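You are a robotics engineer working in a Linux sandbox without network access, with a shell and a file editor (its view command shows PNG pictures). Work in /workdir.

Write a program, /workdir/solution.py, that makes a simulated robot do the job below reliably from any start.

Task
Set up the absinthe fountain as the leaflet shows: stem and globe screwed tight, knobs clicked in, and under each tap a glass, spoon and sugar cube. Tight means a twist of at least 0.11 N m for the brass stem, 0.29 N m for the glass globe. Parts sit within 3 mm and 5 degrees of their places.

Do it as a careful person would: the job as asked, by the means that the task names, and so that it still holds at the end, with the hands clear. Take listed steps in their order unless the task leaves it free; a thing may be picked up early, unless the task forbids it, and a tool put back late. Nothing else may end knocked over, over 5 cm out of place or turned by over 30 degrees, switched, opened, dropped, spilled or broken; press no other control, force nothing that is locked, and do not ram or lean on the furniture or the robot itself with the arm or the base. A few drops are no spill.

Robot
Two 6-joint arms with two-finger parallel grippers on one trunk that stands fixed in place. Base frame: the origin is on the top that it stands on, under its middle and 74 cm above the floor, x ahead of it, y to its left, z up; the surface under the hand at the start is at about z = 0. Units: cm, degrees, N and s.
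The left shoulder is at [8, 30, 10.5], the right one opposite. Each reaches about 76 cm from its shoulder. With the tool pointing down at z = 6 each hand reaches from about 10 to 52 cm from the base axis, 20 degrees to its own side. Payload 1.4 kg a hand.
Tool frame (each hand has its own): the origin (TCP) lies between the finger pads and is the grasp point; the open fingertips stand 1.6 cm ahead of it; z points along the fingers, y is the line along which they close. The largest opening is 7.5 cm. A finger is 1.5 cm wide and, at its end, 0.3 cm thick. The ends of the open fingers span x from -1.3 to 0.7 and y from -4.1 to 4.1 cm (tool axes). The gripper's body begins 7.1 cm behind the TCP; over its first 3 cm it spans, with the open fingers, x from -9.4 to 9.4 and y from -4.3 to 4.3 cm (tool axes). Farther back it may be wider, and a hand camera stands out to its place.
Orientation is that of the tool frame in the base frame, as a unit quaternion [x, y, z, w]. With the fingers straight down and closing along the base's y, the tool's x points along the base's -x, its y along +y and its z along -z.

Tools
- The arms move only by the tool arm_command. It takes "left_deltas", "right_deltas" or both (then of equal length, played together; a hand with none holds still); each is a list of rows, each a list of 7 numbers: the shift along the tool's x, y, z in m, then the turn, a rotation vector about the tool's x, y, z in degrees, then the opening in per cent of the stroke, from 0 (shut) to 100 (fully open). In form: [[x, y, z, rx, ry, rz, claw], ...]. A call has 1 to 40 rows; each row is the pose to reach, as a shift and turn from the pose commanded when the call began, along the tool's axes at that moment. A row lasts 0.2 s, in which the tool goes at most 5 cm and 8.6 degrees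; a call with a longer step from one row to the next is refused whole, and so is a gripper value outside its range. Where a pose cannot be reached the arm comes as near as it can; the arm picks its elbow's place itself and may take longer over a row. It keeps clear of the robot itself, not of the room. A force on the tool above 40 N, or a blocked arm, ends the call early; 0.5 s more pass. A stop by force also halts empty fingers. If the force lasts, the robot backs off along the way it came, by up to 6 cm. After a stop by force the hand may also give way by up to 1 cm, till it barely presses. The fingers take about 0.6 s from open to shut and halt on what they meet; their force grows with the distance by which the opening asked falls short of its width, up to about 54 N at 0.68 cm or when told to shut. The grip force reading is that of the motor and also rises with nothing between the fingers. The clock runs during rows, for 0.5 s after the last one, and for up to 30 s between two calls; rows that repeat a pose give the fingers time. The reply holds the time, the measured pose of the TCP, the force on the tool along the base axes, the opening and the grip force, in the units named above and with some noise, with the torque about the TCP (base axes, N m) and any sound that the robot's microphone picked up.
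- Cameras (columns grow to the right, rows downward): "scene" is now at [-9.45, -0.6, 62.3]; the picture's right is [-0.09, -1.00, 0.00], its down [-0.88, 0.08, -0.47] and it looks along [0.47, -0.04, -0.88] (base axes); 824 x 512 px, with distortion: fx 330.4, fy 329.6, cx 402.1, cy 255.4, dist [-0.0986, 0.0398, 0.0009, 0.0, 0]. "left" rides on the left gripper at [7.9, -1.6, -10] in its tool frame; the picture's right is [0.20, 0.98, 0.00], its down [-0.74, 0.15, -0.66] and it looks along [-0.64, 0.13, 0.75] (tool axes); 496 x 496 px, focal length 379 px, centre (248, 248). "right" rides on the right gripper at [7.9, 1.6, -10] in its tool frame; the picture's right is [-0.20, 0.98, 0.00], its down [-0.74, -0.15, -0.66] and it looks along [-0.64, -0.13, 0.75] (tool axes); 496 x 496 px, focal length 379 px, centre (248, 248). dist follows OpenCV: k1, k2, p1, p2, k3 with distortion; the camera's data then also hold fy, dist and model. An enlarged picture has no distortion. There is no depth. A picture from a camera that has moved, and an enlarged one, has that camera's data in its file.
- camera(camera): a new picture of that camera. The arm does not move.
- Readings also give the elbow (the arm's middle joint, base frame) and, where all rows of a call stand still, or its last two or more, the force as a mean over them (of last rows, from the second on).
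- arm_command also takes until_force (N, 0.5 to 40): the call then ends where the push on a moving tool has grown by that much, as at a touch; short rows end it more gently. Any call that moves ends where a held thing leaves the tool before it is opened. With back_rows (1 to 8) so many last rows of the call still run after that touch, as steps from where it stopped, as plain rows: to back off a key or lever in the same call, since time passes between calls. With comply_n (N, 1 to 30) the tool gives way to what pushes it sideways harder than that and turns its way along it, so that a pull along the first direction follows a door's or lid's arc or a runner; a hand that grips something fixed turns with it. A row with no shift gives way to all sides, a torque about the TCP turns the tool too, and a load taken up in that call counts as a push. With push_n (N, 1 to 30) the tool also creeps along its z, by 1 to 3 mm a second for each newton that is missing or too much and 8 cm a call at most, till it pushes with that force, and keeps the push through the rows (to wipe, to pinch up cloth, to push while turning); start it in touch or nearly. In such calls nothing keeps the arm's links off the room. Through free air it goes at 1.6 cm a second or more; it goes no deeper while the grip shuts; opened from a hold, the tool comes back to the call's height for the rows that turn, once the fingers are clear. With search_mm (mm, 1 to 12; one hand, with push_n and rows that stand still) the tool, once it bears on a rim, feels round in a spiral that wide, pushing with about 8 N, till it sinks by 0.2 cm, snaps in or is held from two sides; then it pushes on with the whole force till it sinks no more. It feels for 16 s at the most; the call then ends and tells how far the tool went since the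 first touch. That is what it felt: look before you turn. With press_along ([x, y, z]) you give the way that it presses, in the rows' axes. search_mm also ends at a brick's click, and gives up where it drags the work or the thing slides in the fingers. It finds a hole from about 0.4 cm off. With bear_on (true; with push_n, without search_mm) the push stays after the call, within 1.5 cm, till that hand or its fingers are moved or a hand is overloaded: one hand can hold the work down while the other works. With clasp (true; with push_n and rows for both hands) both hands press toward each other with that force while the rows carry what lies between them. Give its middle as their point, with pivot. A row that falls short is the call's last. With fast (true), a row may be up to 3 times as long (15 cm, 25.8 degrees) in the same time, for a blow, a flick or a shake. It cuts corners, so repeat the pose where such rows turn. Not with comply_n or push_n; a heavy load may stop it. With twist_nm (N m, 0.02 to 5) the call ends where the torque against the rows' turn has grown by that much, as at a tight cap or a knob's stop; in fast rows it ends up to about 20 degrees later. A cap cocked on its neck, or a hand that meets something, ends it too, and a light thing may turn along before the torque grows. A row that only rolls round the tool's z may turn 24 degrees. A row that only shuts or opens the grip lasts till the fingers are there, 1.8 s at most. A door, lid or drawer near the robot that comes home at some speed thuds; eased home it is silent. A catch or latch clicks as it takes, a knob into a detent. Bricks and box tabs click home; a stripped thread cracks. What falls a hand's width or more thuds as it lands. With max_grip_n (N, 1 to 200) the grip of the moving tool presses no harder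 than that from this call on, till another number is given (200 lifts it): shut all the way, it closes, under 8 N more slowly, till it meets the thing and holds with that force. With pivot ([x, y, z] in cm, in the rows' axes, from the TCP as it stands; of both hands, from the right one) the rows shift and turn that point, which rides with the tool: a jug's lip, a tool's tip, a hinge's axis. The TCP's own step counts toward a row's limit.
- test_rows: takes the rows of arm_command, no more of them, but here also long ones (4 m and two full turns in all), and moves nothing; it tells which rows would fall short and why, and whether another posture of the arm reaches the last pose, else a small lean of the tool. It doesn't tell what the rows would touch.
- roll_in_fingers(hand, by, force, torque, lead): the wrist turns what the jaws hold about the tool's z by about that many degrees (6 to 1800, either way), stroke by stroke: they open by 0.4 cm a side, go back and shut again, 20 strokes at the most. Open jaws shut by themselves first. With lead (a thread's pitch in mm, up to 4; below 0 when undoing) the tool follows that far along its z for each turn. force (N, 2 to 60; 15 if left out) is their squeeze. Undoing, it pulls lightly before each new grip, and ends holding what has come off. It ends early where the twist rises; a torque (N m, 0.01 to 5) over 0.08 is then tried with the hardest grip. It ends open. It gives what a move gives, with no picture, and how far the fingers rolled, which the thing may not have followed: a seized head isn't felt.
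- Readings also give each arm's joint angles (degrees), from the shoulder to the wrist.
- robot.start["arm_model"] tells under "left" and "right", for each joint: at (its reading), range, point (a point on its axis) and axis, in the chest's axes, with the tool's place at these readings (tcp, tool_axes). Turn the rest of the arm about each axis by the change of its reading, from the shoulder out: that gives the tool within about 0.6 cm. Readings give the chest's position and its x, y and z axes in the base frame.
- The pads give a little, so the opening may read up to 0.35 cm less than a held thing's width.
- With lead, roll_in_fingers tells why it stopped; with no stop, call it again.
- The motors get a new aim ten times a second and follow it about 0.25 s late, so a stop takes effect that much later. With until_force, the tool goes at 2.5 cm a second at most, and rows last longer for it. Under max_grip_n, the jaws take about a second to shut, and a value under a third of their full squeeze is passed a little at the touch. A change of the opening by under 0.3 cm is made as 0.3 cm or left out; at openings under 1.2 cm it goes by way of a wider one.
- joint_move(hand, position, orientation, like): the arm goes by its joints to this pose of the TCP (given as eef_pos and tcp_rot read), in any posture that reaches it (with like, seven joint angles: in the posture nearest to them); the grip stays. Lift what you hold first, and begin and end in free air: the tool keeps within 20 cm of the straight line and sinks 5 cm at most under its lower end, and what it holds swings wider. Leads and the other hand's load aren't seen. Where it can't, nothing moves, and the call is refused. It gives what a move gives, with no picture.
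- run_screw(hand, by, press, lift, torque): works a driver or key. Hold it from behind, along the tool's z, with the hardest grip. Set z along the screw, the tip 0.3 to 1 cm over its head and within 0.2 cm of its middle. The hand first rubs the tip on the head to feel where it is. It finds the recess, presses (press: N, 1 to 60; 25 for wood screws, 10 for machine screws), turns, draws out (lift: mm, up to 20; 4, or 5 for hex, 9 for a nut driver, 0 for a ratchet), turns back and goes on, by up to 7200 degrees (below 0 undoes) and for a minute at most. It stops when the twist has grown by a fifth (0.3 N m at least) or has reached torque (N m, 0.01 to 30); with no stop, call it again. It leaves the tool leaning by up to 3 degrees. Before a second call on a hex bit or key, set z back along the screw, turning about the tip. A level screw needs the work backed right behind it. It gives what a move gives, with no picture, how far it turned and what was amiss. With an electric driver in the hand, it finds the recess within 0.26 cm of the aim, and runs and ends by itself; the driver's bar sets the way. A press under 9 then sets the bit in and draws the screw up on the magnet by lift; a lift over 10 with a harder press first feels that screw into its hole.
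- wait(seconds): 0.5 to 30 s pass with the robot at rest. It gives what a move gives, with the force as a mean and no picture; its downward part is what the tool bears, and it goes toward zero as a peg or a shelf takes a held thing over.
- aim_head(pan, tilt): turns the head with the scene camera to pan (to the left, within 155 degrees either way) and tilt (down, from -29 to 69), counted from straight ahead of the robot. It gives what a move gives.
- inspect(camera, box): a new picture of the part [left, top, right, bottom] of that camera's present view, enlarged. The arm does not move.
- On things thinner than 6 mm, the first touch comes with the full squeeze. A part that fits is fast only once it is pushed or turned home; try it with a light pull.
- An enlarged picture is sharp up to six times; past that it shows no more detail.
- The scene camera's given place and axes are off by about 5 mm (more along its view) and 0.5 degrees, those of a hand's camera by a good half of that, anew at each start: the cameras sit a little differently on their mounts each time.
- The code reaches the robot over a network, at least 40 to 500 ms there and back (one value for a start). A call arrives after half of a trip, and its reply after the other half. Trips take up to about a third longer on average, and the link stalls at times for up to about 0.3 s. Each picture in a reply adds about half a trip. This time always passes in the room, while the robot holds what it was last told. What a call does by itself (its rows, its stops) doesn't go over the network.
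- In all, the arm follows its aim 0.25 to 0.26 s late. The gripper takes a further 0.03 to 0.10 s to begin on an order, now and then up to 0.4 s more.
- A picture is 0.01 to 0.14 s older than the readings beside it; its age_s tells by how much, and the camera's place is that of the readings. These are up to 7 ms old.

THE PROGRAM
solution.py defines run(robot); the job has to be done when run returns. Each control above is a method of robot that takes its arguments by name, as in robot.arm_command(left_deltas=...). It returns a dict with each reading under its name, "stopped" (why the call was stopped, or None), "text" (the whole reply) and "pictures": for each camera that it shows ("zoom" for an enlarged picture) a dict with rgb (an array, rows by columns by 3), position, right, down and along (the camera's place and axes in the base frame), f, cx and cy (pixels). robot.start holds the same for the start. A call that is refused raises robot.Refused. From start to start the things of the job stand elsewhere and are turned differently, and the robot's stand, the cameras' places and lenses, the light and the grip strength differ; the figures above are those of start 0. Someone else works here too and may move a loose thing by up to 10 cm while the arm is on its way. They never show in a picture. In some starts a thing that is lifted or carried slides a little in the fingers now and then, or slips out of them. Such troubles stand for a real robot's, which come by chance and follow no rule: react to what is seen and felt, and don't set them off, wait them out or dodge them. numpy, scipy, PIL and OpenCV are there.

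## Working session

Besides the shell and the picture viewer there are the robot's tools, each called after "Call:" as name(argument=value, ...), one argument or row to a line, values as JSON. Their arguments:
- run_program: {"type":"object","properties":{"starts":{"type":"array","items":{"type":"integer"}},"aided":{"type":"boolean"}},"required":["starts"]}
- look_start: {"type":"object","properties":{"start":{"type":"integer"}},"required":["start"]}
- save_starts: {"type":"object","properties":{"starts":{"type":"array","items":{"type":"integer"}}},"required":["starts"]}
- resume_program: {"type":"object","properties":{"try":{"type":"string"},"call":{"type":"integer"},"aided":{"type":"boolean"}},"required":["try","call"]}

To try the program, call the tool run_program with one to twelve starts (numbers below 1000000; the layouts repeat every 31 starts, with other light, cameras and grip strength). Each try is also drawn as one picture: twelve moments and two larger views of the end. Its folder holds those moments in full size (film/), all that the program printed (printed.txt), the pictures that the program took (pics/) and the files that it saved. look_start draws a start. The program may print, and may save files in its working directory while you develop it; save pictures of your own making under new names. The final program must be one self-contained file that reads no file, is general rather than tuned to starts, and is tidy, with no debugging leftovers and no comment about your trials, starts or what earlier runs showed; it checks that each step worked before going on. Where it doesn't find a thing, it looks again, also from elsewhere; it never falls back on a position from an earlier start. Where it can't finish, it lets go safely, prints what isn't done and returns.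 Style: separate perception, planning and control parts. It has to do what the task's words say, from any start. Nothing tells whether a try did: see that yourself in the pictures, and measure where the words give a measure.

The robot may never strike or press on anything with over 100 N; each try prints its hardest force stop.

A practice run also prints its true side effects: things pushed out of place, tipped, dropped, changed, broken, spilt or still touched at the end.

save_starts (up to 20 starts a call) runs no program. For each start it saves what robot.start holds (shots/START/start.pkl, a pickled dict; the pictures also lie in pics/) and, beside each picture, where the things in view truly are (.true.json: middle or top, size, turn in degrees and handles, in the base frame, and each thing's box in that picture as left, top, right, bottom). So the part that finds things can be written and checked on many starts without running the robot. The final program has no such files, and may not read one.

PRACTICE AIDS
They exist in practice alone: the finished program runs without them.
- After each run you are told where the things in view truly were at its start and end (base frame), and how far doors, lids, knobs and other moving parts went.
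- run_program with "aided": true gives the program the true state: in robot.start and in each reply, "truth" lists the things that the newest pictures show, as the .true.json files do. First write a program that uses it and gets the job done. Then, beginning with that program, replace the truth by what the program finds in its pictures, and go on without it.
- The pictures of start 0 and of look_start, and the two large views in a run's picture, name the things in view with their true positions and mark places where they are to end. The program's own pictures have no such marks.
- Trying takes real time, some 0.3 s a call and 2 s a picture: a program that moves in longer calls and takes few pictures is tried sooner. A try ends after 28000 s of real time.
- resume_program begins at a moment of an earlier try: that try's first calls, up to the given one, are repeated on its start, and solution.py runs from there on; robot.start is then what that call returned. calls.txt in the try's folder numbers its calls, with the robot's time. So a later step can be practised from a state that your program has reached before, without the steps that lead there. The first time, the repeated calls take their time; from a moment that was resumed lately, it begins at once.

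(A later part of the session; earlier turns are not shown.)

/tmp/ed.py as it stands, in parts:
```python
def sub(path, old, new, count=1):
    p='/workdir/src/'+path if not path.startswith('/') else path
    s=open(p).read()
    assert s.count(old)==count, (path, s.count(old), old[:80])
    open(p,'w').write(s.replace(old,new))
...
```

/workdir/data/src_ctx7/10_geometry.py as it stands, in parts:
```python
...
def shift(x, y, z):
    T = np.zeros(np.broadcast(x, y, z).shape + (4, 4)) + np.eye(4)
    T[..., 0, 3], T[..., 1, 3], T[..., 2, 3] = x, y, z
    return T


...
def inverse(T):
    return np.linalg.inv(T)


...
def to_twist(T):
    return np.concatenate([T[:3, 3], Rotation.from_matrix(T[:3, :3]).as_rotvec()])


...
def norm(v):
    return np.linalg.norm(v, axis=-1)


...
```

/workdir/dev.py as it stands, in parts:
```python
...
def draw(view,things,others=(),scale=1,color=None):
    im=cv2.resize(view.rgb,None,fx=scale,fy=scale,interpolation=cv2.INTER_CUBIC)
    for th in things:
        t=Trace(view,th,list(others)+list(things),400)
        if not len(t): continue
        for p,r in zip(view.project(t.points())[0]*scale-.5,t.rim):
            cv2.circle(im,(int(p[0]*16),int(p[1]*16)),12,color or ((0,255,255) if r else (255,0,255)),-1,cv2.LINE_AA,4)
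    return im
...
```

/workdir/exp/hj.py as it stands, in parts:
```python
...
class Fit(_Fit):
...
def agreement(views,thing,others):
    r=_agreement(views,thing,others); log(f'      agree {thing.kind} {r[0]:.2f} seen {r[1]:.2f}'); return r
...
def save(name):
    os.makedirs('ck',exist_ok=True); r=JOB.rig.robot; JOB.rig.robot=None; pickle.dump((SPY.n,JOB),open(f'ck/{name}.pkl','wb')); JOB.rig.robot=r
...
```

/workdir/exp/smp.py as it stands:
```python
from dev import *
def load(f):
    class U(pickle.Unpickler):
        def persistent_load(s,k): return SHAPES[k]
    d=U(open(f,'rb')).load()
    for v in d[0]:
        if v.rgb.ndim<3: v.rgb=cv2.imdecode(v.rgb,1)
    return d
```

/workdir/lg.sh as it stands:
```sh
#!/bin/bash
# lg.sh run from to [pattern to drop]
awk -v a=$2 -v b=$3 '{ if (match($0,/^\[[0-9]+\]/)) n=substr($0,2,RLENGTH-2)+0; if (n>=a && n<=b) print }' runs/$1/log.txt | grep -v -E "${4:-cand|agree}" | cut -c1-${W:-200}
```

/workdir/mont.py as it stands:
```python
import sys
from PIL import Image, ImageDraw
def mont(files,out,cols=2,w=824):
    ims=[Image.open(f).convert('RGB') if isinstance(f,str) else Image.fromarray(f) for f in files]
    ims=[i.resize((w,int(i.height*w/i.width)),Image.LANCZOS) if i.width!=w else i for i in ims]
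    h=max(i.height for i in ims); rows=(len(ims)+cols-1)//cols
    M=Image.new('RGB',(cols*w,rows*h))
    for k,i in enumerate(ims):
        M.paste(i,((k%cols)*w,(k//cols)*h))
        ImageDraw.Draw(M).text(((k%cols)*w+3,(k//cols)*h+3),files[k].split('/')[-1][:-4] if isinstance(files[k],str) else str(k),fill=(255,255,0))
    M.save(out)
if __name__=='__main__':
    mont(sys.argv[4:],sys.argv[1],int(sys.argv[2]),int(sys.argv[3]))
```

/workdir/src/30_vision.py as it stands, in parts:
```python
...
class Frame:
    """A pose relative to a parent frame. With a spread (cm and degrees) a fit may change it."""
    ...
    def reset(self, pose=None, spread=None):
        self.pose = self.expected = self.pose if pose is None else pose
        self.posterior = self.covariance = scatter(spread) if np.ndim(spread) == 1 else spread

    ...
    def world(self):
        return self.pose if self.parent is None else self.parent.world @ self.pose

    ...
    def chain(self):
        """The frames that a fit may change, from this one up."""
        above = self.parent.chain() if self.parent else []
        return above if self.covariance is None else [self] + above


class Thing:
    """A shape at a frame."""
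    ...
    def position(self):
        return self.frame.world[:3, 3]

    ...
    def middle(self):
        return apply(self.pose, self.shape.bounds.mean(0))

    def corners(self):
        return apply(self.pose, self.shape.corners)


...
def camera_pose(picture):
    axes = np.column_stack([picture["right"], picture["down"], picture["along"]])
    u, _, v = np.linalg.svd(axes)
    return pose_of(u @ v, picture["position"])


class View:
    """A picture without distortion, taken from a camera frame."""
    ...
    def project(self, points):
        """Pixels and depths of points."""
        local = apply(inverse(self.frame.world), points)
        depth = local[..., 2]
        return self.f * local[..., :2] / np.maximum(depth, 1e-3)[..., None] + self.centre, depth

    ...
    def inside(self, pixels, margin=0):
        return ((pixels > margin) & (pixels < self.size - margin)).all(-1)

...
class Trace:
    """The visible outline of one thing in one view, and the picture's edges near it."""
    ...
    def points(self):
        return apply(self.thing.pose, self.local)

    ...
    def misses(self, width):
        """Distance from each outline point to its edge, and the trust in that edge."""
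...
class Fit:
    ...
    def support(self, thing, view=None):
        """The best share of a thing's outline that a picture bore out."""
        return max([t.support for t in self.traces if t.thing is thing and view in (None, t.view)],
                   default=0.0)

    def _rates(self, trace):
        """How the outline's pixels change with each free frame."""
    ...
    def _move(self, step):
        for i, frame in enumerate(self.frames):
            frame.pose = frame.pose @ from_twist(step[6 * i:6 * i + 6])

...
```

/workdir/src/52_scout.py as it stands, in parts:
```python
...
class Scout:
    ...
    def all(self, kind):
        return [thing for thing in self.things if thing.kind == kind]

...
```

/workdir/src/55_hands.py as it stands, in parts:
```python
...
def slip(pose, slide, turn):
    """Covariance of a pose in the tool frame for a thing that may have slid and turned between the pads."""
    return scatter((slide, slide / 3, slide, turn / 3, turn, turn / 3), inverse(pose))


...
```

```bash
cd /workdir; ./py -c "
import json,glob
for s in (0,11,14):
  for f in glob.glob(f'shots/{s}/pics/*.true.json'):
    for t in json.load(open(f))['things']:
        if 'pick' in t['name'] or 'stand' in t['name']: print(s,t)
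" | cut -c1-260; cat > /tmp/a.py <<'E'
from dev import *
import json
ims=[]
for r,y in (('046_start0',51),('046_start1',51),('046_start4',51),('047_start7',41),('047_start8',71),('047_start6',81)):
    fs=sorted(glob.glob(f'runs/{r}/pics/0[0-4]?_zoom.json')); best=[]
    for f in fs:
        d=json.load(open(f)); d['rgb']=np.array(Image.open(f[:-4]+'png').convert('RGB'))
        v=View(d,Frame(camera_pose(d))); t=Thing('pick block',Frame(shift(33.5,y,0)))
        if v.f<420 and v.inside(v.project(t.corners())[0]).all(): best.append((f,v,t))
    print(r,[b[0][-13:] for b in best])
    for f,v,t in best[:2]:
        p=v.project(t.middle[None])[0][0]; im=cv2.resize(v.rgb,None,fx=3,fy=3,interpolation=cv2.INTER_CUBIC); 
        im=draw(v,[t],[],3); im=np.pad(im,((240,240),(240,240),(0,0))); x,yy=(p*3).astype(int); ims.append(im[yy:yy+480,x:x+480])
while len(ims)%4: ims.append(ims[0]*0)
Image.fromarray(np.vstack([np.hstack(ims[i:i+4]) for i in range(0,len(ims),4)])).save('/tmp/m.jpg',quality=90)
E
./py /tmp/a.py
```

```text
0 {'name': 'pick block', 'centre': [33.5, 51.0, 1.3], 'size': [20.0, 4.5, 2.6], 'yaw': 0.0, 'tilt': 0, 'foot_top_z': [0.0, 2.6], 'box': [131, 189, 181, 270]}
0 {'name': 'cocktail pick', 'centre': [25.5, 51.0, 6.9], 'size': [1.5, 1.5, 12.2], 'yaw': 90.0, 'tilt': 0, 'foot_top_z': [0.8, 13.0], 'box': [105, 230, 130, 248]}
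0 {'name': 'pick block', 'centre': [33.5, 51.0, 1.3], 'size': [20.0, 4.5, 2.6], 'yaw': 0.0, 'tilt': 0, 'foot_top_z': [0.0, 2.6]}
0 {'name': 'cocktail pick', 'centre': [25.5, 51.0, 6.9], 'size': [1.5, 1.5, 12.2], 'yaw': 90.0, 'tilt': 0, 'foot_top_z': [0.8, 13.0]}
0 {'name': 'pick block', 'centre': [33.5, 51.0, 1.3], 'size': [20.0, 4.5, 2.6], 'yaw': 0.0, 'tilt': 0, 'foot_top_z': [0.0, 2.6]}
0 {'name': 'cocktail pick', 'centre': [25.5, 51.0, 6.9], 'size': [1.5, 1.5, 12.2], 'yaw': 90.0, 'tilt': 0, 'foot_top_z': [0.8, 13.0]}
11 {'name': 'black stand', 'centre': [29.5, 35.0, 1.6], 'size': [27.0, 7.0, 3.2], 'yaw': -90.0, 'tilt': 0, 'foot_top_z': [0.0, 3.2], 'box': [-25, 418, 95, 521]}
11 {'name': 'cocktail pick', 'centre': [41.5, 11.0, 6.9], 'size': [1.5, 1.5, 12.2], 'yaw': 90.0, 'tilt': 0, 'foot_top_z': [0.8, 13.0], 'box': [72, 305, 117, 338]}
11 {'name': 'cocktail pick', 'centre': [37.5, 11.0, 6.9], 'size': [1.5, 1.5, 12.2], 'yaw': 90.0, 'tilt': 0, 'foot_top_z': [0.8, 13.0], 'box': [81, 323, 126, 355]}
11 {'name': 'black stand', 'centre': [29.5, 35.0, 1.6], 'size': [27.0, 7.0, 3.2], 'yaw': -90.0, 'tilt': 0, 'foot_top_z': [0.0, 3.2]}
11 {'name': 'cocktail pick', 'centre': [41.5, 11.0, 6.9], 'size': [1.5, 1.5, 12.2], 'yaw': 90.0, 'tilt': 0, 'foot_top_z': [0.8, 13.0]}
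11 {'name': 'cocktail pick', 'centre': [37.5, 11.0, 6.9], 'size': [1.5, 1.5, 12.2], 'yaw': 90.0, 'tilt': 0, 'foot_top_z': [0.8, 13.0]}
11 {'name': 'black stand', 'centre': [29.5, 35.0, 1.6], 'size': [27.0, 7.0, 3.2], 'yaw': -90.0, 'tilt': 0, 'foot_top_z': [0.0, 3.2], 'box': [347, 0, 496, 49]}
11 {'name': 'cocktail pick', 'centre': [41.5, 11.0, 6.9], 'size': [1.5, 1.5, 12.2], 'yaw': 90.0, 'tilt': 0, 'foot_top_z': [0.8, 13.0]}
11 {'name': 'cocktail pick', 'centre': [37.5, 11.0, 6.9], 'size': [1.5, 1.5, 12.2], 'yaw': 90.0, 'tilt': 0, 'foot_top_z': [0.8, 13.0]}
14 {'name': 'cocktail pick', 'centre': [33.5, 61.0, 6.9], 'size': [1.5, 1.5, 12.2], 'yaw': 90.0, 'tilt': 0, 'foot_top_z': [0.8, 13.0], 'box': [87, 190, 122, 235]}
14 {'name': 'pick block', 'centre': [33.5, 61.0, 1.3], 'size': [20.0, 4.5, 2.6], 'yaw': 0.0, 'tilt': 0, 'foot_top_z': [0.0, 2.6], 'box': [76, 218, 131, 287]}
14 {'name': 'cocktail pick', 'centre': [33.5, 61.0, 6.9], 'size': [1.5, 1.5, 12.2], 'yaw': 90.0, 'tilt': 0, 'foot_top_z': [0.8, 13.0]}
14 {'name': 'pick block', 'centre': [33.5, 61.0, 1.3], 'size': [20.0, 4.5, 2.6], 'yaw': 0.0, 'tilt': 0, 'foot_top_z': [0.0, 2.6]}
14 {'name': 'cocktail pick', 'centre': [33.5, 61.0, 6.9], 'size': [1.5, 1.5, 12.2], 'yaw': 90.0, 'tilt': 0, 'foot_top_z': [0.8, 13.0]}
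14 {'name': 'pick block', 'centre': [33.5, 61.0, 1.3], 'size': [20.0, 4.5, 2.6], 'yaw': 0.0, 'tilt': 0, 'foot_top_z': [0.0, 2.6]}
046_start0 ['009_zoom.json', '041_zoom.json']
046_start1 []
046_start4 ['009_zoom.json', '034_zoom.json']
047_start7 ['009_zoom.json', '042_zoom.json']
047_start8 ['013_zoom.json', '041_zoom.json']
047_start6 []
```

View /tmp/m.jpg

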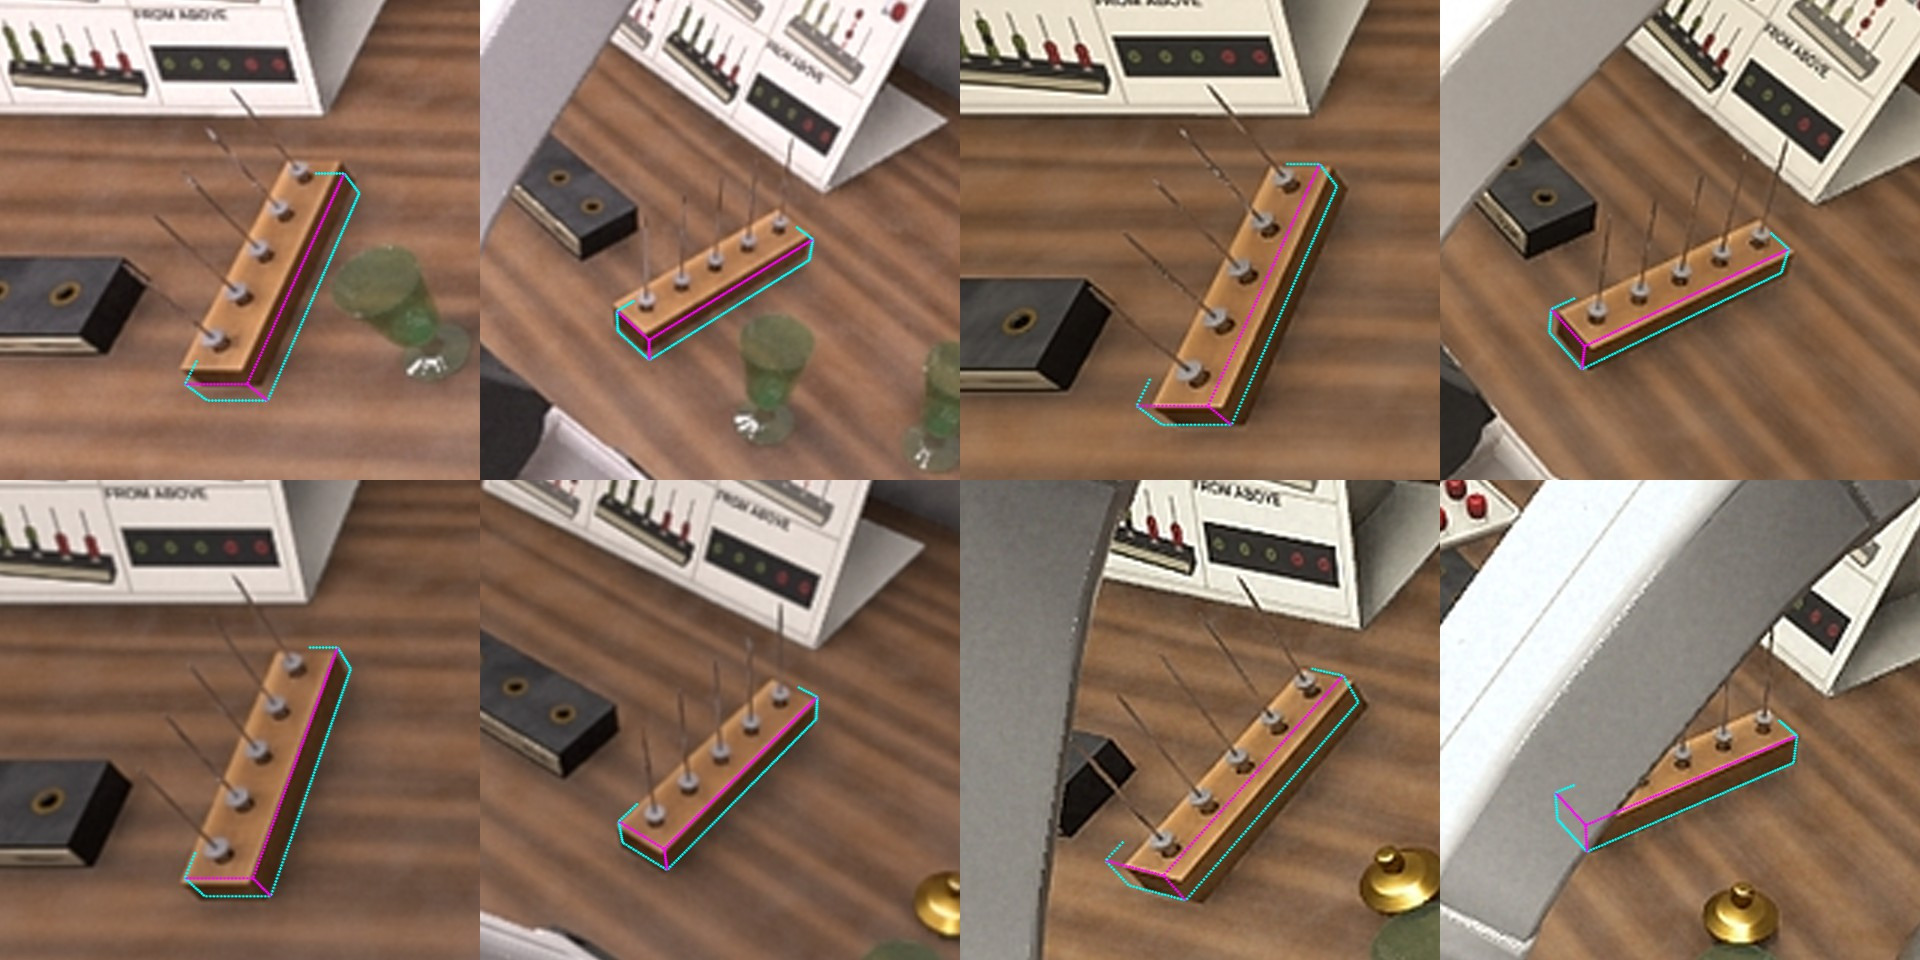

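```bash
cd /workdir; cat runs/047_start7/printed.txt | cut -c1-200 | head -20; W=190 ./lg.sh 047_start7 185 290 "cand|agree|revise (stem|glass 0.[6-9])" | cut -c1-190 | head -70; sed -n 1,60p src/20_shapes.py
```

```text
stem@163 glass@198 Setback: the right arm was stopped in row 6 (right hand): the held thing left the tool; the commanded pose is now the measured one
[213]   ^ at fill>insert>bring>carry>travel>follow>rows
Setback: the glass has left the hand
Setback: the glass has left the hand
[215]   ^ at fill>insert>line_up>look_in_hand
[217] look again ['glass']
[229] still missing []
Setback: the right hand did not get there
[236]   ^ at fill>insert>bring>take>reach>glide
Setback: the right hand did not get there
[243]   ^ at fill>insert>bring>take>reach>glide
Setback: the right hand did not get there
[250]   ^ at fill>insert>bring>take>reach>glide
Setback: the right hand did not get there
[257]   ^ at fill>insert>bring>take>reach>glide
Setback: the right hand did not get there
[264]   ^ at fill>insert>bring>take>reach>glide
Setback: the right hand did not get there
[271]   ^ at fill>insert>bring>take>reach>glide
Not done: glass, spoon, spoon, cube, cube, crossarm, knob, knob, globe, lid
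[185]    fit 0.5s base 0.77/0.82 mv 0.01,0.1; stem 0.60/0.00 mv 0.03,0.1; glass 0.72/0.72 mv 0.20,0.3; tool [-0.07  0.14 -0.04 -0.24  0.04  0.12]
[191]    fit 0.5s base 0.77/0.80 mv 0.00,0.0; stem 0.57/0.00 mv 0.02,0.0; glass 0.74/0.72 mv 0.12,0.1; tool [-0.03  0.05 -0.09 -0.05  0.11  0.1 ]
[191] lower right goal[32.7 -8.7  2.1] 0.03
[194] let_go right
[198]    fit 0.5s base 0.81/0.85 mv 0.04,0.1; stem 0.64/0.00 mv 0.06,0.1; glass 0.63/0.69 mv 0.10,0.1; tool [-0.09  0.04 -0.07 -0.06  0.02  0.11]
[198]
        REVIEW
        stem [ 0.02 -0.01  0.04]0.1 TRUE [0.   0.   0.05]t0
        glass [-0.04  0.04 -0.  ]0.0 TRUE [ 0.    0.   -0.05]t0
[198] == PLACE glass cpu 53
[198] park left
[198] take glass[21.3  0.6  5. ] right tilt 24 at [0. 0. 9.]
[198] reach glass[21.3  0.6  5. ] right tilt 24 at [0. 0. 9.] 
[201]    fit 0.3s glass 0.66/0.73 mv 0.01,0.1; tool [-0.02 -0.07 -0.11  0.04  0.07 -0.01]
[208]    width 5.52
[212]    fit 0.3s glass 0.76/0.76 mv 0.16,0.2; tool [ 0.01  0.01 -0.04  0.08  0.15 -0.04]
[212] carry right goal[ 32.8 -28.3   2.1]
[213] stopped: stopped in row 6 (right hand): the held thing left the tool; the commanded pose is now the measured one
[213]   ^ at fill>insert>bring>carry>travel>follow>rows
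[213] SETBACK the right arm was stopped in row 6 (right hand): the held thing left the tool; the commanded pose is now the measured one
[213] rise right 3.00
[214] == PLACE glass cpu 55
[214] carry right goal[ 32.8 -28.3   2.1]
[215] line_up right goal[ 32.8 -28.3   2.1] 0.70 
[215]   ^ at fill>insert>line_up>look_in_hand
[215] SETBACK the glass has left the hand
[215] let_go right
[217] == PLACE glass cpu 55
[217] look again ['glass']
[218] rise left 
[218] park left
[218] rise right 
[219] park right
[229] still missing []
[229] park left
[229] take glass[ 10.  -13.9   2.7] right tilt 88 at [0. 0. 9.]
[229] reach glass[ 10.  -13.9   2.7] right tilt 88 at [0. 0. 9.] 
[234]    fit 0.3s glass 0.77/0.78 mv 0.05,0.1; tool [-0.15 -0.14 -0.06  0.09 -0.43  0.06]
[235] NOTE ["right hand out of reach, approached as far as the arm can: row 4 (row 4: the arm would meet the robot's body; short by 0.5 cm and 0.0 degrees)"]
[236] NOTE ["right hand out of reach, approached as far as the arm can: row 2 (row 2: the arm would meet the robot's body; short by 0.8 cm and 0.0 degrees)"]
[236]   ^ at fill>insert>bring>take>reach>glide
[236] SETBACK the right hand did not get there
[236] let_go right
[238] == PLACE glass cpu 73
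[238] park left
[238] take glass[  9.9 -13.9   2.7] right tilt 88 at [0. 0. 9.]
[238] reach glass[  9.9 -13.9   2.7] right tilt 88 at [0. 0. 9.] 
[241]    fit 0.3s glass 0.68/0.77 mv 0.02,0.0; tool [-0.08 -0.08 -0.06  0.06 -0.34  0.04]
[242] NOTE ["right hand out of reach, approached as far as the arm can: row 3 (row 3: the arm would meet the robot's body; short by 0.5 cm and 0.0 degrees)"]
[243] NOTE ["right hand out of reach, approached as far as the arm can: row 2 (row 2: the arm would meet the robot's body; short by 0.7 cm and 0.0 degrees)"]
[243]   ^ at fill>insert>bring>take>reach>glide
[243] SETBACK the right hand did not get there
[243] let_go right
[245] == PLACE glass cpu 75
[245] park left
[245] take glass[  9.9 -13.9   2.7] right tilt 88 at [0. 0. 9.]
[245] reach glass[  9.9 -13.9   2.7] right tilt 88 at [0. 0. 9.] 
[248]    fit 0.3s glass 0.70/0.76 mv 0.01,0.0; tool [-0.05 -0.07 -0.03  0.05 -0.29  0.07]
[249] NOTE ["right hand out of reach, approached as far as the arm can: row 3 (row 3: the arm would meet the robot's body; short by 0.4 cm and 0.0 degrees)"]
[250] NOTE ["right hand out of reach, approached as far as the arm can: row 2 (row 2: the arm would meet the robot's body; short by 0.7 cm and 0.0 degrees)"]
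[250]   ^ at fill>insert>bring>take>reach>glide
[250] SETBACK the right hand did not get there
[250] let_go right
[252] == PLACE glass cpu 76
[252] park left
[252] take glass[  9.9 -13.9   2.7] right tilt 88 at [0. 0. 9.]
[252] reach glass[  9.9 -13.9   2.7] right tilt 88 at [0. 0. 9.] 
[255]    fit 0.3s glass 0.69/0.77 mv 0.01,0.0; tool [-0.01 -0.04 -0.02  0.03 -0.25  0.01]
[256] NOTE ["right hand out of reach, approached as far as the arm can: row 3 (row 3: the arm would meet the robot's body; short by 0.4 cm and 0.0 degrees)"]
[257] NOTE ["right hand out of reach, approached as far as the arm can: row 2 (row 2: the arm would meet the robot's body; short by 0.7 cm and 0.0 degrees)"]


# ------------------------------------------------------------------------------------------------
# Shapes
# ------------------------------------------------------------------------------------------------

# How the inside of an outline differs from what lies round it, as weights on log(R, G, B).
TINTS = {
    "none": (0.0, 0.0, 0.0),
    "brass": (0.45, 0.45, -0.9),
    "green": (-0.75, 0.85, -0.1),
    "white": (0.0, 0.35, 0.65),
    "steel": (-0.7, 0.1, 0.9),
    "clear": (-0.8, 0.0, 0.8),
    "dark": (-0.6, -0.4, -0.1),
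    "wood": (0.7, 0.4, -0.4),
}
TINT_INDEX = {name: i for i, name in enumerate(TINTS)}
TINT_TABLE = np.array(list(TINTS.values()))
COMPASS = unit([way for way in itertools.product((-1, 0, 1), repeat=3) if any(way)])


class Convex:
    """A convex solid, kept as half spaces."""

    def __init__(self, points, clear=False):
        hull, self.clear = ConvexHull(points), clear
        self.corners = hull.points[hull.vertices]
        self.planes = np.unique(hull.equations.round(4), axis=0)
        bevels = np.column_stack([COMPASS, -(self.corners @ COMPASS.T).max(0)])
        self.bevelled = np.vstack([self.planes, bevels]).T
        self.centre = (self.corners.min(0) + self.corners.max(0)) / 2
        self.radius = norm(self.corners - self.centre).max()

    def hides(self, points, eye):
        """Which of the points lie behind this solid as seen from the eye."""
        rays = eye - points
        along = np.clip(((self.centre - points) * rays).sum(1) / (rays * rays).sum(1), 0, 1)
        hidden = norm(points + along[:, None] * rays - self.centre) < self.radius
        if hidden.any():
            height = points[hidden] @ self.planes[:, :3].T + self.planes[:, 3] + 0.03
            rate = rays[hidden] @ self.planes[:, :3].T
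            rate[np.abs(rate) < 1e-9] = 1e-9
            enter = np.where(rate < 0, -height / rate, 0).max(1)
            leave = np.where(rate > 0, -height / rate, 1).min(1)
            hidden[hidden] = np.maximum(enter, 0) < np.minimum(leave, 1)
        return hidden


def box_corners(x, y, z):
    return np.array(list(itertools.product(x, y, z)), float)


def rod(a, b, radius, far_radius=None, sides=10):
    """Corners of a many-sided rod from a to b."""
    a, b = np.array(a, float), np.array(b, float)
    axis = unit(b - a)
    u = unit(np.cross(axis, [1, 0, 0] if abs(axis[0]) < 0.9 else [0, 1, 0]))
    angle = np.arange(sides) * 2 * np.pi / sides
    ring = np.outer(np.cos(angle), u) + np.outer(np.sin(angle), np.cross(axis, u))
```

```bash
cd /workdir; cat runs/047_start11/printed.txt | cut -c1-160 | uniq | head -50; grep -E "take|carry|SETBACK|set_down|cand knob 0.[5-9]" runs/047_start11/log.txt | cut -c1-150 | uniq | head -70
```

```text
[41] look again ['crossarm', 'knob']
[84] still missing []
stem@192 glass@224 glass@265 spoon@305 spoon@337 cube@370 cube@407 [444] examine cube
[450]   -> False [0.16 4.59] [-0.2   0.1   0.03]4.0t0
crossarm@450 Setback: the cube cannot be reached
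[450]   ^ at fill>adjust>hold_on
Setback: the cube cannot be reached
[450]   ^ at fill>adjust>hold_on
Setback: the cube cannot be reached
[450]   ^ at fill>adjust>hold_on
Setback: the cube cannot be reached
[450]   ^ at fill>adjust>hold_on
Setback: the cube cannot be reached
[450]   ^ at fill>adjust>hold_on
Setback: the cube cannot be reached
[450]   ^ at fill>adjust>hold_on
Setback: the cube cannot be reached
[450]   ^ at fill>adjust>hold_on
Setback: the cube cannot be reached
[450]   ^ at fill>adjust>hold_on
Setback: the knob is not where it was
[453]   ^ at fill>insert>bring>take>reach
[453] look again ['knob']
[455] still missing []
Setback: no way was found to bring the knob to its place
[455]   ^ at fill>insert>bring
Setback: no way was found to bring the knob to its place
[455]   ^ at fill>insert>bring
Setback: no way was found to bring the knob to its place
[455]   ^ at fill>insert>bring
Setback: no way was found to bring the knob to its place
[455]   ^ at fill>insert>bring
Setback: no way was found to bring the knob to its place
[455]   ^ at fill>insert>bring
Setback: no way was found to bring the knob to its place
[455]   ^ at fill>insert>bring
Setback: no way was found to bring the knob to its place
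[455]   ^ at fill>insert>bring
Not done: cube, knob, knob, globe, lid

END calls 456 real 667s cpu 157s sim 778.7
[63]    cand knob 0.74 [ 13.7 -61.3   0.9]
[84]    cand knob 0.78 [ 26.1 -91.8   0.9]
[84] take stem[ 32.1 -65.4   1.5] right tilt 72 at [-0.5  0.   7. ]
[96] carry right goal[ 23.4 -50.1   4.4]
[192] take glass[ 21.4 -34.7   5. ] right tilt 12 at [0. 0. 9.]
[204] carry right goal[ 13.5 -50.1   2.1]
[224] take glass[28.4 -8.   5. ] right tilt 24 at [0. 0. 9.]
[239] carry right goal[ 33.1 -50.1   2.1]
[265] take spoon[ 49.8 -57.5   1.7] right tilt 33 at [ 0.  -6.5  0.8]
[278] carry right goal[ 33.1 -50.1  12.2]
[305] take spoon[ 44.  -57.6   1.7] right tilt 24 at [ 0.  -6.6  0.8]
[318] carry right goal[ 13.5 -50.   12.2]
[337] take cube[ 41.6 -29.4   1.2] right tilt 12 at [0.  0.3 2.4]
[347] carry right goal[ 33.1 -50.1  12.4]
[370] take cube[ 43.9 -33.2   1.2] right tilt 12 at [0.  0.3 2.4]
[381] carry right goal[ 13.5 -50.   12.4]
[407] take crossarm[ 12.1 -72.8   1.5] right tilt 34 at [ 0.6 -0.2  3.4]
[420] carry right goal[ 23.3 -50.   16.3]
[450] SETBACK the cube cannot be reached
[450] take knob[ 13.7 -61.3   0.9] right tilt 78 at [-1.2 -0.2  3. ]
[453]   ^ at fill>insert>bring>take>reach
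[453] SETBACK the knob is not where it was
[455]    cand knob 0.89 [  6.1 -57.5   0.9]
[455] SETBACK no way was found to bring the knob to its place
```

```bash
cd /workdir; cp -r src data/src_ctx8; cat exp/ed.py; cat > exp/sw.py <<'E'
"""errors of a free refit on saved samples, by kind, for several swelling allowances"""
from dev import *
import dev
from smp import load
import glob,re,collections
SW=[0]
def _settle(self, traces, widths):
    for width in widths:
        matrix = self.prior.copy()
        drift = [to_twist(inverse(f.expected) @ f.pose) for f in self.frames]
        pull = -self.prior @ np.concatenate(drift or [[]])
        for trace in traces:
            miss, trust = trace.misses(trace.noise * (width if trace is traces[-1] else min(width, 2)))
            trace.support = float(trust[trace.rim].mean()) if trace.rim.any() else 0.0
            rates = (self._rates(trace) * trace.normals[:, :, None]).sum(1)
            weight = trust * min(1, 40 / len(trace)) / trace.noise ** 2
            matrix += rates.T @ (weight[:, None] * rates)
            pull += rates.T @ (weight * miss)
            if SW[0]:
                w=weight*trace.rim; a=rates.T@w; d=w.sum()+(SW[0]*trace.noise)**-2
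                matrix-=np.outer(a,a)/d; pull-=a*(w@miss)/d
        self.covariance = np.linalg.inv(matrix)
        self._move(self.covariance @ pull)
Fit._settle=_settle
rng=np.random.default_rng(0); R=collections.defaultdict(list)
fs=sorted(glob.glob('runs/04[67]*/smp/*.pkl')); cnt=collections.Counter()
for f in rng.permutation(fs):
    kind=f.split('_')[-1][:-4]
    if cnt[kind,True]>=45 and cnt[kind,False]>=45: continue
    views,thing,others,spread,tr,held=load(f)
    if cnt[kind,held]>=45 or norm(thing.middle-tr)>0.6 or (held and norm(thing.middle-[*others[0].position[:2],0]*np.array([1,1,0])*1-[0,0,thing.middle[2]])>13): continue
    cnt[kind,held]+=1
    for v in views:
        for fr in v.frame.chain(): fr.reset()
    for fr in thing.frame.chain()[1:]: fr.reset()
    P=thing.frame.parent.world if thing.frame.parent else np.eye(4)
    start=inverse(P)@shift(*(tr-thing.middle+rng.normal(size=3)*.1*[1,1,held]))@thing.pose
    row=[]
    for sw in (0,0.3,0.6,1.0):
        SW[0]=sw; thing.frame.reset(start,slip(start,.2,3) if held else spread)
        Fit([(v,thing) for v in views],others); row.append(thing.middle-tr)
    R[kind,held].append(row)
for k in sorted(R):
    E=np.array(R[k]); print(k,len(E),'rms xy',np.sqrt((E[...,:2]**2).sum(2).mean(0)).round(3).tolist(),'z',np.sqrt((E[...,2]**2).mean(0)).round(3).tolist(),'max',norm(E).max(0).round(2).tolist())
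E
time ./py exp/sw.py
```

```text
def sub(path, old, new, count=1):
    p='/workdir/src/'+path if not path.startswith('/') else path
    s=open(p).read()
    assert s.count(old)==count, (path, s.count(old), old[:80])
    open(p,'w').write(s.replace(old,new))
def between(path, a, b, new):
    p='/workdir/src/'+path if not path.startswith('/') else path
    s=open(p).read()
    assert s.count(a)==1, (path,s.count(a),a)
    i=s.index(a); j=s.index(b,i+1) if b else len(s)
    open(p,'w').write(s[:i]+new+s[j:])
('crossarm', False) 45 rms xy [0.103, 0.104, 0.105, 0.105] z [0.138, 0.131, 0.129, 0.129] max [0.43, 0.38, 0.38, 0.38]
('crossarm', True) 22 rms xy [0.103, 0.104, 0.105, 0.106] z [0.071, 0.072, 0.073, 0.073] max [0.22, 0.22, 0.22, 0.22]
('cube', False) 45 rms xy [0.268, 0.264, 0.245, 0.245] z [0.009, 0.009, 0.009, 0.009] max [0.74, 0.72, 0.71, 0.71]
('cube', True) 45 rms xy [0.196, 0.18, 0.179, 0.179] z [0.113, 0.122, 0.12, 0.126] max [1.04, 1.03, 1.02, 1.02]
('glass', False) 45 rms xy [0.117, 0.115, 0.116, 0.116] z [0.017, 0.016, 0.014, 0.014] max [0.31, 0.32, 0.33, 0.33]
('glass', True) 45 rms xy [0.078, 0.079, 0.078, 0.078] z [0.079, 0.067, 0.052, 0.052] max [0.44, 0.34, 0.16, 0.16]
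('globe', False) 24 rms xy [0.099, 0.101, 0.102, 0.103] z [0.123, 0.124, 0.123, 0.124] max [0.29, 0.3, 0.3, 0.3]
('globe', True) 22 rms xy [0.202, 0.117, 0.116, 0.116] z [0.126, 0.1, 0.1, 0.1] max [0.89, 0.31, 0.31, 0.31]
('knob', False) 45 rms xy [0.121, 0.121, 0.122, 0.127] z [0.177, 0.178, 0.182, 0.171] max [0.45, 0.45, 0.45, 0.45]
('knob', True) 45 rms xy [0.149, 0.148, 0.153, 0.157] z [0.173, 0.169, 0.17, 0.169] max [0.43, 0.39, 0.42, 0.42]
('lid', False) 16 rms xy [0.167, 0.159, 0.156, 0.154] z [0.153, 0.157, 0.16, 0.161] max [0.31, 0.32, 0.32, 0.32]
('lid', True) 22 rms xy [0.116, 0.118, 0.119, 0.119] z [0.229, 0.23, 0.23, 0.231] max [0.35, 0.36, 0.36, 0.36]
('spoon', False) 45 rms xy [0.107, 0.107, 0.107, 0.107] z [0.015, 0.016, 0.016, 0.016] max [0.23, 0.23, 0.23, 0.23]
('spoon', True) 45 rms xy [0.183, 0.186, 0.175, 0.151] z [0.152, 0.153, 0.148, 0.146] max [0.7, 0.67, 0.67, 0.64]
('stem', False) 45 rms xy [0.071, 0.07, 0.071, 0.071] z [0.079, 0.08, 0.082, 0.108] max [0.3, 0.31, 0.31, 0.49]
('stem', True) 42 rms xy [0.1, 0.099, 0.099, 0.099] z [0.104, 0.104, 0.104, 0.104] max [0.29, 0.29, 0.29, 0.29]
real	4m6.919s
user	6m27.331s
sys	0m4.004s
```

```bash
cd /workdir; ./py - <<'E'
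from ed import *
sub('30_vision.py','''                matrix += rates.T @ (weight[:, None] * rates)
                pull += rates.T @ (weight * miss)
''','''                # Light and blur may swell or shrink a silhouette, so its size counts for little.
                swell = weight * trace.rim / math.sqrt(weight @ trace.rim + (0.8 * trace.noise) ** -2)
                weighted = weight * rates.T - np.outer(swell @ rates, swell)
                matrix += weighted @ rates
                pull += weighted @ miss
''')
E
cat > exp/cb.py <<'E'
"""placed-cube refits, worst shown"""
from dev import *
from smp import load
import glob,re,collections
def crop(v,thing,others,size=300,half=2.0,gamma=.6):
    p=v.project(thing.middle[None])[0][0]
    if not v.inside(p): return np.zeros((size,size,3),np.uint8)
    s=v.f/norm(thing.middle-v.frame.world[:3,3]); h=int(half*s); sc=max(1,int(round(size/2/h)))
    keep=v.rgb; v.rgb=(255*(v.rgb/255.)**gamma).astype(np.uint8); im=draw(v,[thing],others,sc); v.rgb=keep
    im=np.pad(im,((h*sc,h*sc),(h*sc,h*sc),(0,0))); x,y=(p*sc).astype(int)
    return cv2.resize(im[y:y+2*h*sc,x:x+2*h*sc],(size,size))
if __name__=='__main__':
    rng=np.random.default_rng(0); R=[]
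    for f in sorted(glob.glob('runs/04[67]*/smp/*cube.pkl')):
        views,thing,others,spread,tr,held=load(f)
        if held: continue
        for v in views:
            for fr in v.frame.chain(): fr.reset()
        for fr in thing.frame.chain()[1:]: fr.reset()
        P=thing.frame.parent.world
        start=inverse(P)@shift(*(tr-thing.middle+rng.normal(size=3)*.1*[1,1,0]))@thing.pose
        thing.frame.reset(start,spread); F=Fit([(v,thing) for v in views],others); e=norm(thing.middle-tr)
        R.append((e,f,len(views),[crop(v,thing,others) for v in views] if e>.25 else None,F.support(thing)))
    E=np.array([r[0] for r in R]); print(len(E),'median',np.median(E),'p90',np.percentile(E,90),'>.25',(E>.25).mean())
    R=sorted([r for r in R if r[3]],key=lambda r:-r[0]); seen=set(); ims=[]
    for r in R:
        key=(r[1].split('/')[1],r[1].split('_')[-2])
        if sum(k==key for k in seen)>0: continue
        seen.add(key); print('%.2f'%r[0],r[1],'%.2f'%r[4]); ims.append(np.vstack((r[3]+[r[3][0]*0])[:2]))
    ims=(ims+[ims[0]*0]*12)[:12]
    Image.fromarray(np.vstack([np.hstack(ims[:6]),np.hstack(ims[6:])])).save('/tmp/m.jpg',quality=90)
E
time ./py exp/cb.py
```

```text
162 median 0.10505278827898626 p90 0.4408375183923996 >.25 0.13580246913580246
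1.13 runs/047_start10/smp/0846_11_cube.pkl 0.81
0.91 runs/047_start9/smp/0441_12_cube.pkl 0.50
0.84 runs/046_start0/smp/0758_12_cube.pkl 0.59
0.76 runs/047_start9/smp/0774_13_cube.pkl 0.64
0.71 runs/046_start4/smp/0703_12_cube.pkl 0.59
0.50 runs/046_start2/smp/0515_13_cube.pkl 0.47
0.38 runs/046_start1/smp/0365_12_cube.pkl 0.83
0.30 runs/046_start0/smp/0463_13_cube.pkl 0.82
0.27 runs/046_start5/smp/0768_17_cube.pkl 0.82
real	0m18.348s
user	0m23.537s
sys	0m0.404s
```

View /tmp/m.jpg

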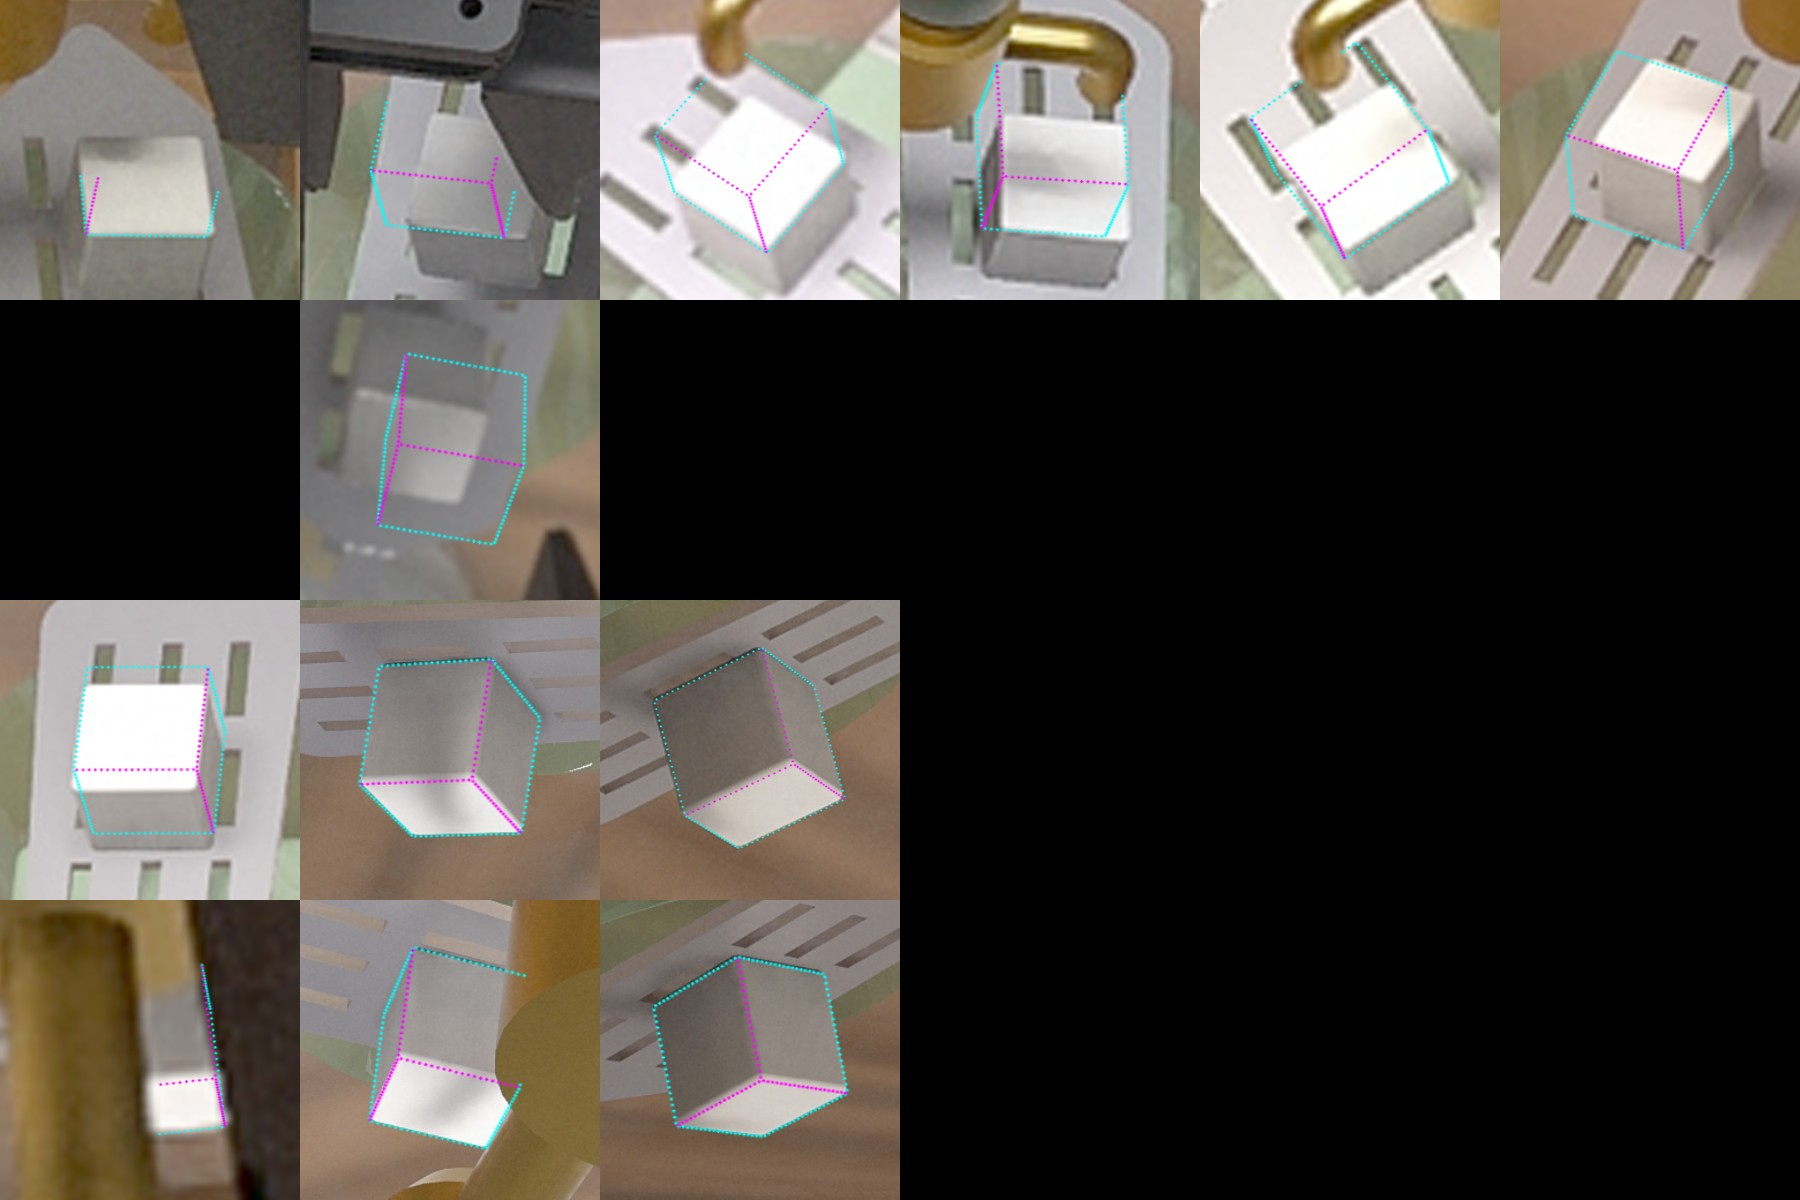

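```bash
cd /workdir; cat > exp/cb2.py <<'E'
"""cube refits under edge-polarity variants"""
from dev import *
from smp import load
import glob,re,collections
MODE=[0]
_T=Trace.__init__
def init(s,view,thing,others,limit=260):
    _T(s,view,thing,others,limit)
    if thing.kind=='cube' and len(s):
        z=(s.points()-thing.middle)[:,2]
        if MODE[0]==1: s.tints=s.tints*0
        if MODE[0]==2: s.tints=s.tints*(z>0.7)
Trace.__init__=init
rng=np.random.default_rng(0); R=collections.defaultdict(list); S=collections.defaultdict(list); A=collections.defaultdict(list)
for f in sorted(glob.glob('runs/04[67]*/smp/*cube.pkl')):
    views,thing,others,spread,tr,held=load(f)
    if norm(thing.middle-tr)>.6: continue
    if held and thing.middle[2]<8: continue
    for v in views:
        for fr in v.frame.chain(): fr.reset()
    for fr in thing.frame.chain()[1:]: fr.reset()
    P=thing.frame.parent.world; base=thing.pose
    m0=thing.middle
    for rep in range(2):
        start=inverse(P)@shift(*(tr-m0+rng.normal(size=3)*.1*[1,1,held]))@base
        row=[];sup=[];ag=[]
        for MODE[0] in range(3):
            thing.frame.reset(start,slip(start,.15,3) if held else spread); F=Fit([(v,thing) for v in views],others); row.append(norm(thing.middle-tr)); sup.append(F.support(thing))
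            a=agreement(views,thing,others)[0]; p=thing.frame.pose; thing.frame.reset(inverse(P)@shift(.5,-.4,0)@thing.pose); ag.append((a,agreement(views,thing,others)[0]))
        R[held].append(row); S[held].append(sup); A[held].append(ag)
for k in R:
    E=np.array(R[k]); print('held',k,len(E),'median',np.median(E,0).round(3).tolist(),'p90',np.percentile(E,90,0),'>.25',(E>.25).mean(0),'>.4',(E>.4).sum(0),'support p10/50',np.percentile(S[k],[10,50],0).round(2).tolist())
    a=np.array(A[k]); print('   agree right p10/50',np.percentile(a[...,0],[10,50],0).round(2).tolist(),'wrong p50/90',np.percentile(a[...,1],[50,90],0).round(2).tolist())
E
time ./py exp/cb2.py
```

```text
held True 172 median [0.125, 0.121, 0.125] p90 [0.21 0.22 0.21] >.25 [0.06 0.08 0.07] >.4 [3 2 2] support p10/50 [[0.63, 0.57, 0.54], [0.74, 0.67, 0.67]]
   agree right p10/50 [[0.61, 0.58, 0.53], [0.72, 0.65, 0.66]] wrong p50/90 [[0.24, 0.15, 0.17], [0.31, 0.24, 0.27]]
held False 324 median [0.107, 0.094, 0.094] p90 [0.3  0.17 0.17] >.25 [0.13 0.02 0.02] >.4 [28  0  0] support p10/50 [[0.5, 0.5, 0.55], [0.63, 0.64, 0.68]]
   agree right p10/50 [[0.51, 0.5, 0.55], [0.63, 0.63, 0.67]] wrong p50/90 [[0.18, 0.13, 0.14], [0.25, 0.2, 0.21]]
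real	1m55.678s
user	2m36.451s
sys	0m0.567s
```

```bash
cd /workdir; cat exp/sv.py | head -50; sed -e "s/thing.kind=='cube' and len(s)/thing.kind==sys.argv[1] and len(s)/; s/\*cube.pkl'))/*'+sys.argv[1]+'.pkl'))[::int(sys.argv[2])]/; s/if MODE\[0\]==2: s.tints=s.tints\*(z>0.7)/if MODE[0]==2: s.tints=s.tints*(np.arange(len(s))%2)/" exp/cb2.py > exp/cb3.py; (./py exp/cb3.py spoon 3 > /tmp/o1 &) ; ./py exp/cb3.py knob 2; sleep 20; cat /tmp/o1
```

```text
"""old survey data as views and true things"""
from dev import *
KIND.update({'small wooden block':'block','spoon rest':'rest','sugar dish':'dish','pick block':'pick block'})
def unpack(p): return dict(p,rgb=cv2.imdecode(p['rgb'],1))
class Old:
    def __init__(s,n):
        s.truth,s.data,s.reply,_=pickle.load(open(f'/workdir/data/survey{n}.pkl','rb')); s.arms=[Arm('left',1),Arm('right',-1)]
        for a in s.arms: a.read(s.reply)
        s.block=[t for a in s.arms for t in a.body()]; s.head=Frame(np.eye(4),None); s.frames=[Frame(camera_pose(d[1])) for d in s.data]
    def view(s,k,j=None):
        p=unpack(s.data[k][2] if j is None else s.data[k][3][j]); return View(p,Frame(inverse(camera_pose(s.data[k][1]))@camera_pose(p),None,s.frames[k]),s.block)
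    def things(s):
        out=[]
        for t in s.truth:
            k=KIND.get(t['name']); c=np.array(t['centre'])
            if k is None: continue
            if k in('stem','knob'): T=shift(*c)@rot_z(t['yaw'])@rot_y(t['tilt'])@shift(0,0,-t['size'][2]/2)
            else: T=shift(c[0],c[1],t['foot_top_z'][0])@rot_z(t['yaw'])@shift(0,2.38*(k=='spoon'),0)
            th=Thing(k,Frame()); stand(th,T,.05,.5); out.append(th)
        return out
    def calibrate(s,things):
        base=things[0]; 
        for k in(1,0,2):
            F=s.frames[k]; F.reset(spread=(.5,.5,1,.5,.5,.5)); V=s.view(k); Fit([(V,t) for t in things if t.kind in('base','globe','glass','lid','crossarm')],things); F.reset()
held True 80 median [0.193, 0.195, 0.188] p90 [0.3  0.31 0.3 ] >.25 [0.17 0.2  0.2 ] >.4 [1 0 0] support p10/50 [[0.72, 0.6, 0.67], [0.8, 0.69, 0.75]]
   agree right p10/50 [[0.67, 0.55, 0.63], [0.76, 0.67, 0.72]] wrong p50/90 [[0.28, 0.24, 0.27], [0.33, 0.31, 0.32]]
held False 76 median [0.169, 0.166, 0.17] p90 [0.33 0.33 0.33] >.25 [0.2 0.2 0.2] >.4 [2 3 3] support p10/50 [[0.62, 0.54, 0.61], [0.74, 0.65, 0.7]]
   agree right p10/50 [[0.65, 0.44, 0.6], [0.73, 0.65, 0.7]] wrong p50/90 [[0.17, 0.16, 0.17], [0.25, 0.22, 0.23]]
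held True 40 median [0.155, 0.161, 0.151] p90 [0.25 0.25 0.26] >.25 [0.1  0.12 0.12] >.4 [0 0 0] support p10/50 [[0.68, 0.68, 0.68], [0.77, 0.71, 0.74]]
   agree right p10/50 [[0.65, 0.65, 0.65], [0.74, 0.71, 0.72]] wrong p50/90 [[0.13, 0.11, 0.12], [0.22, 0.22, 0.22]]
held False 132 median [0.082, 0.089, 0.087] p90 [0.16 0.16 0.16] >.25 [0. 0. 0.] >.4 [0 0 0] support p10/50 [[0.7, 0.64, 0.67], [0.74, 0.68, 0.71]]
   agree right p10/50 [[0.69, 0.63, 0.66], [0.74, 0.68, 0.71]] wrong p50/90 [[0.15, 0.13, 0.14], [0.2, 0.18, 0.19]]
```

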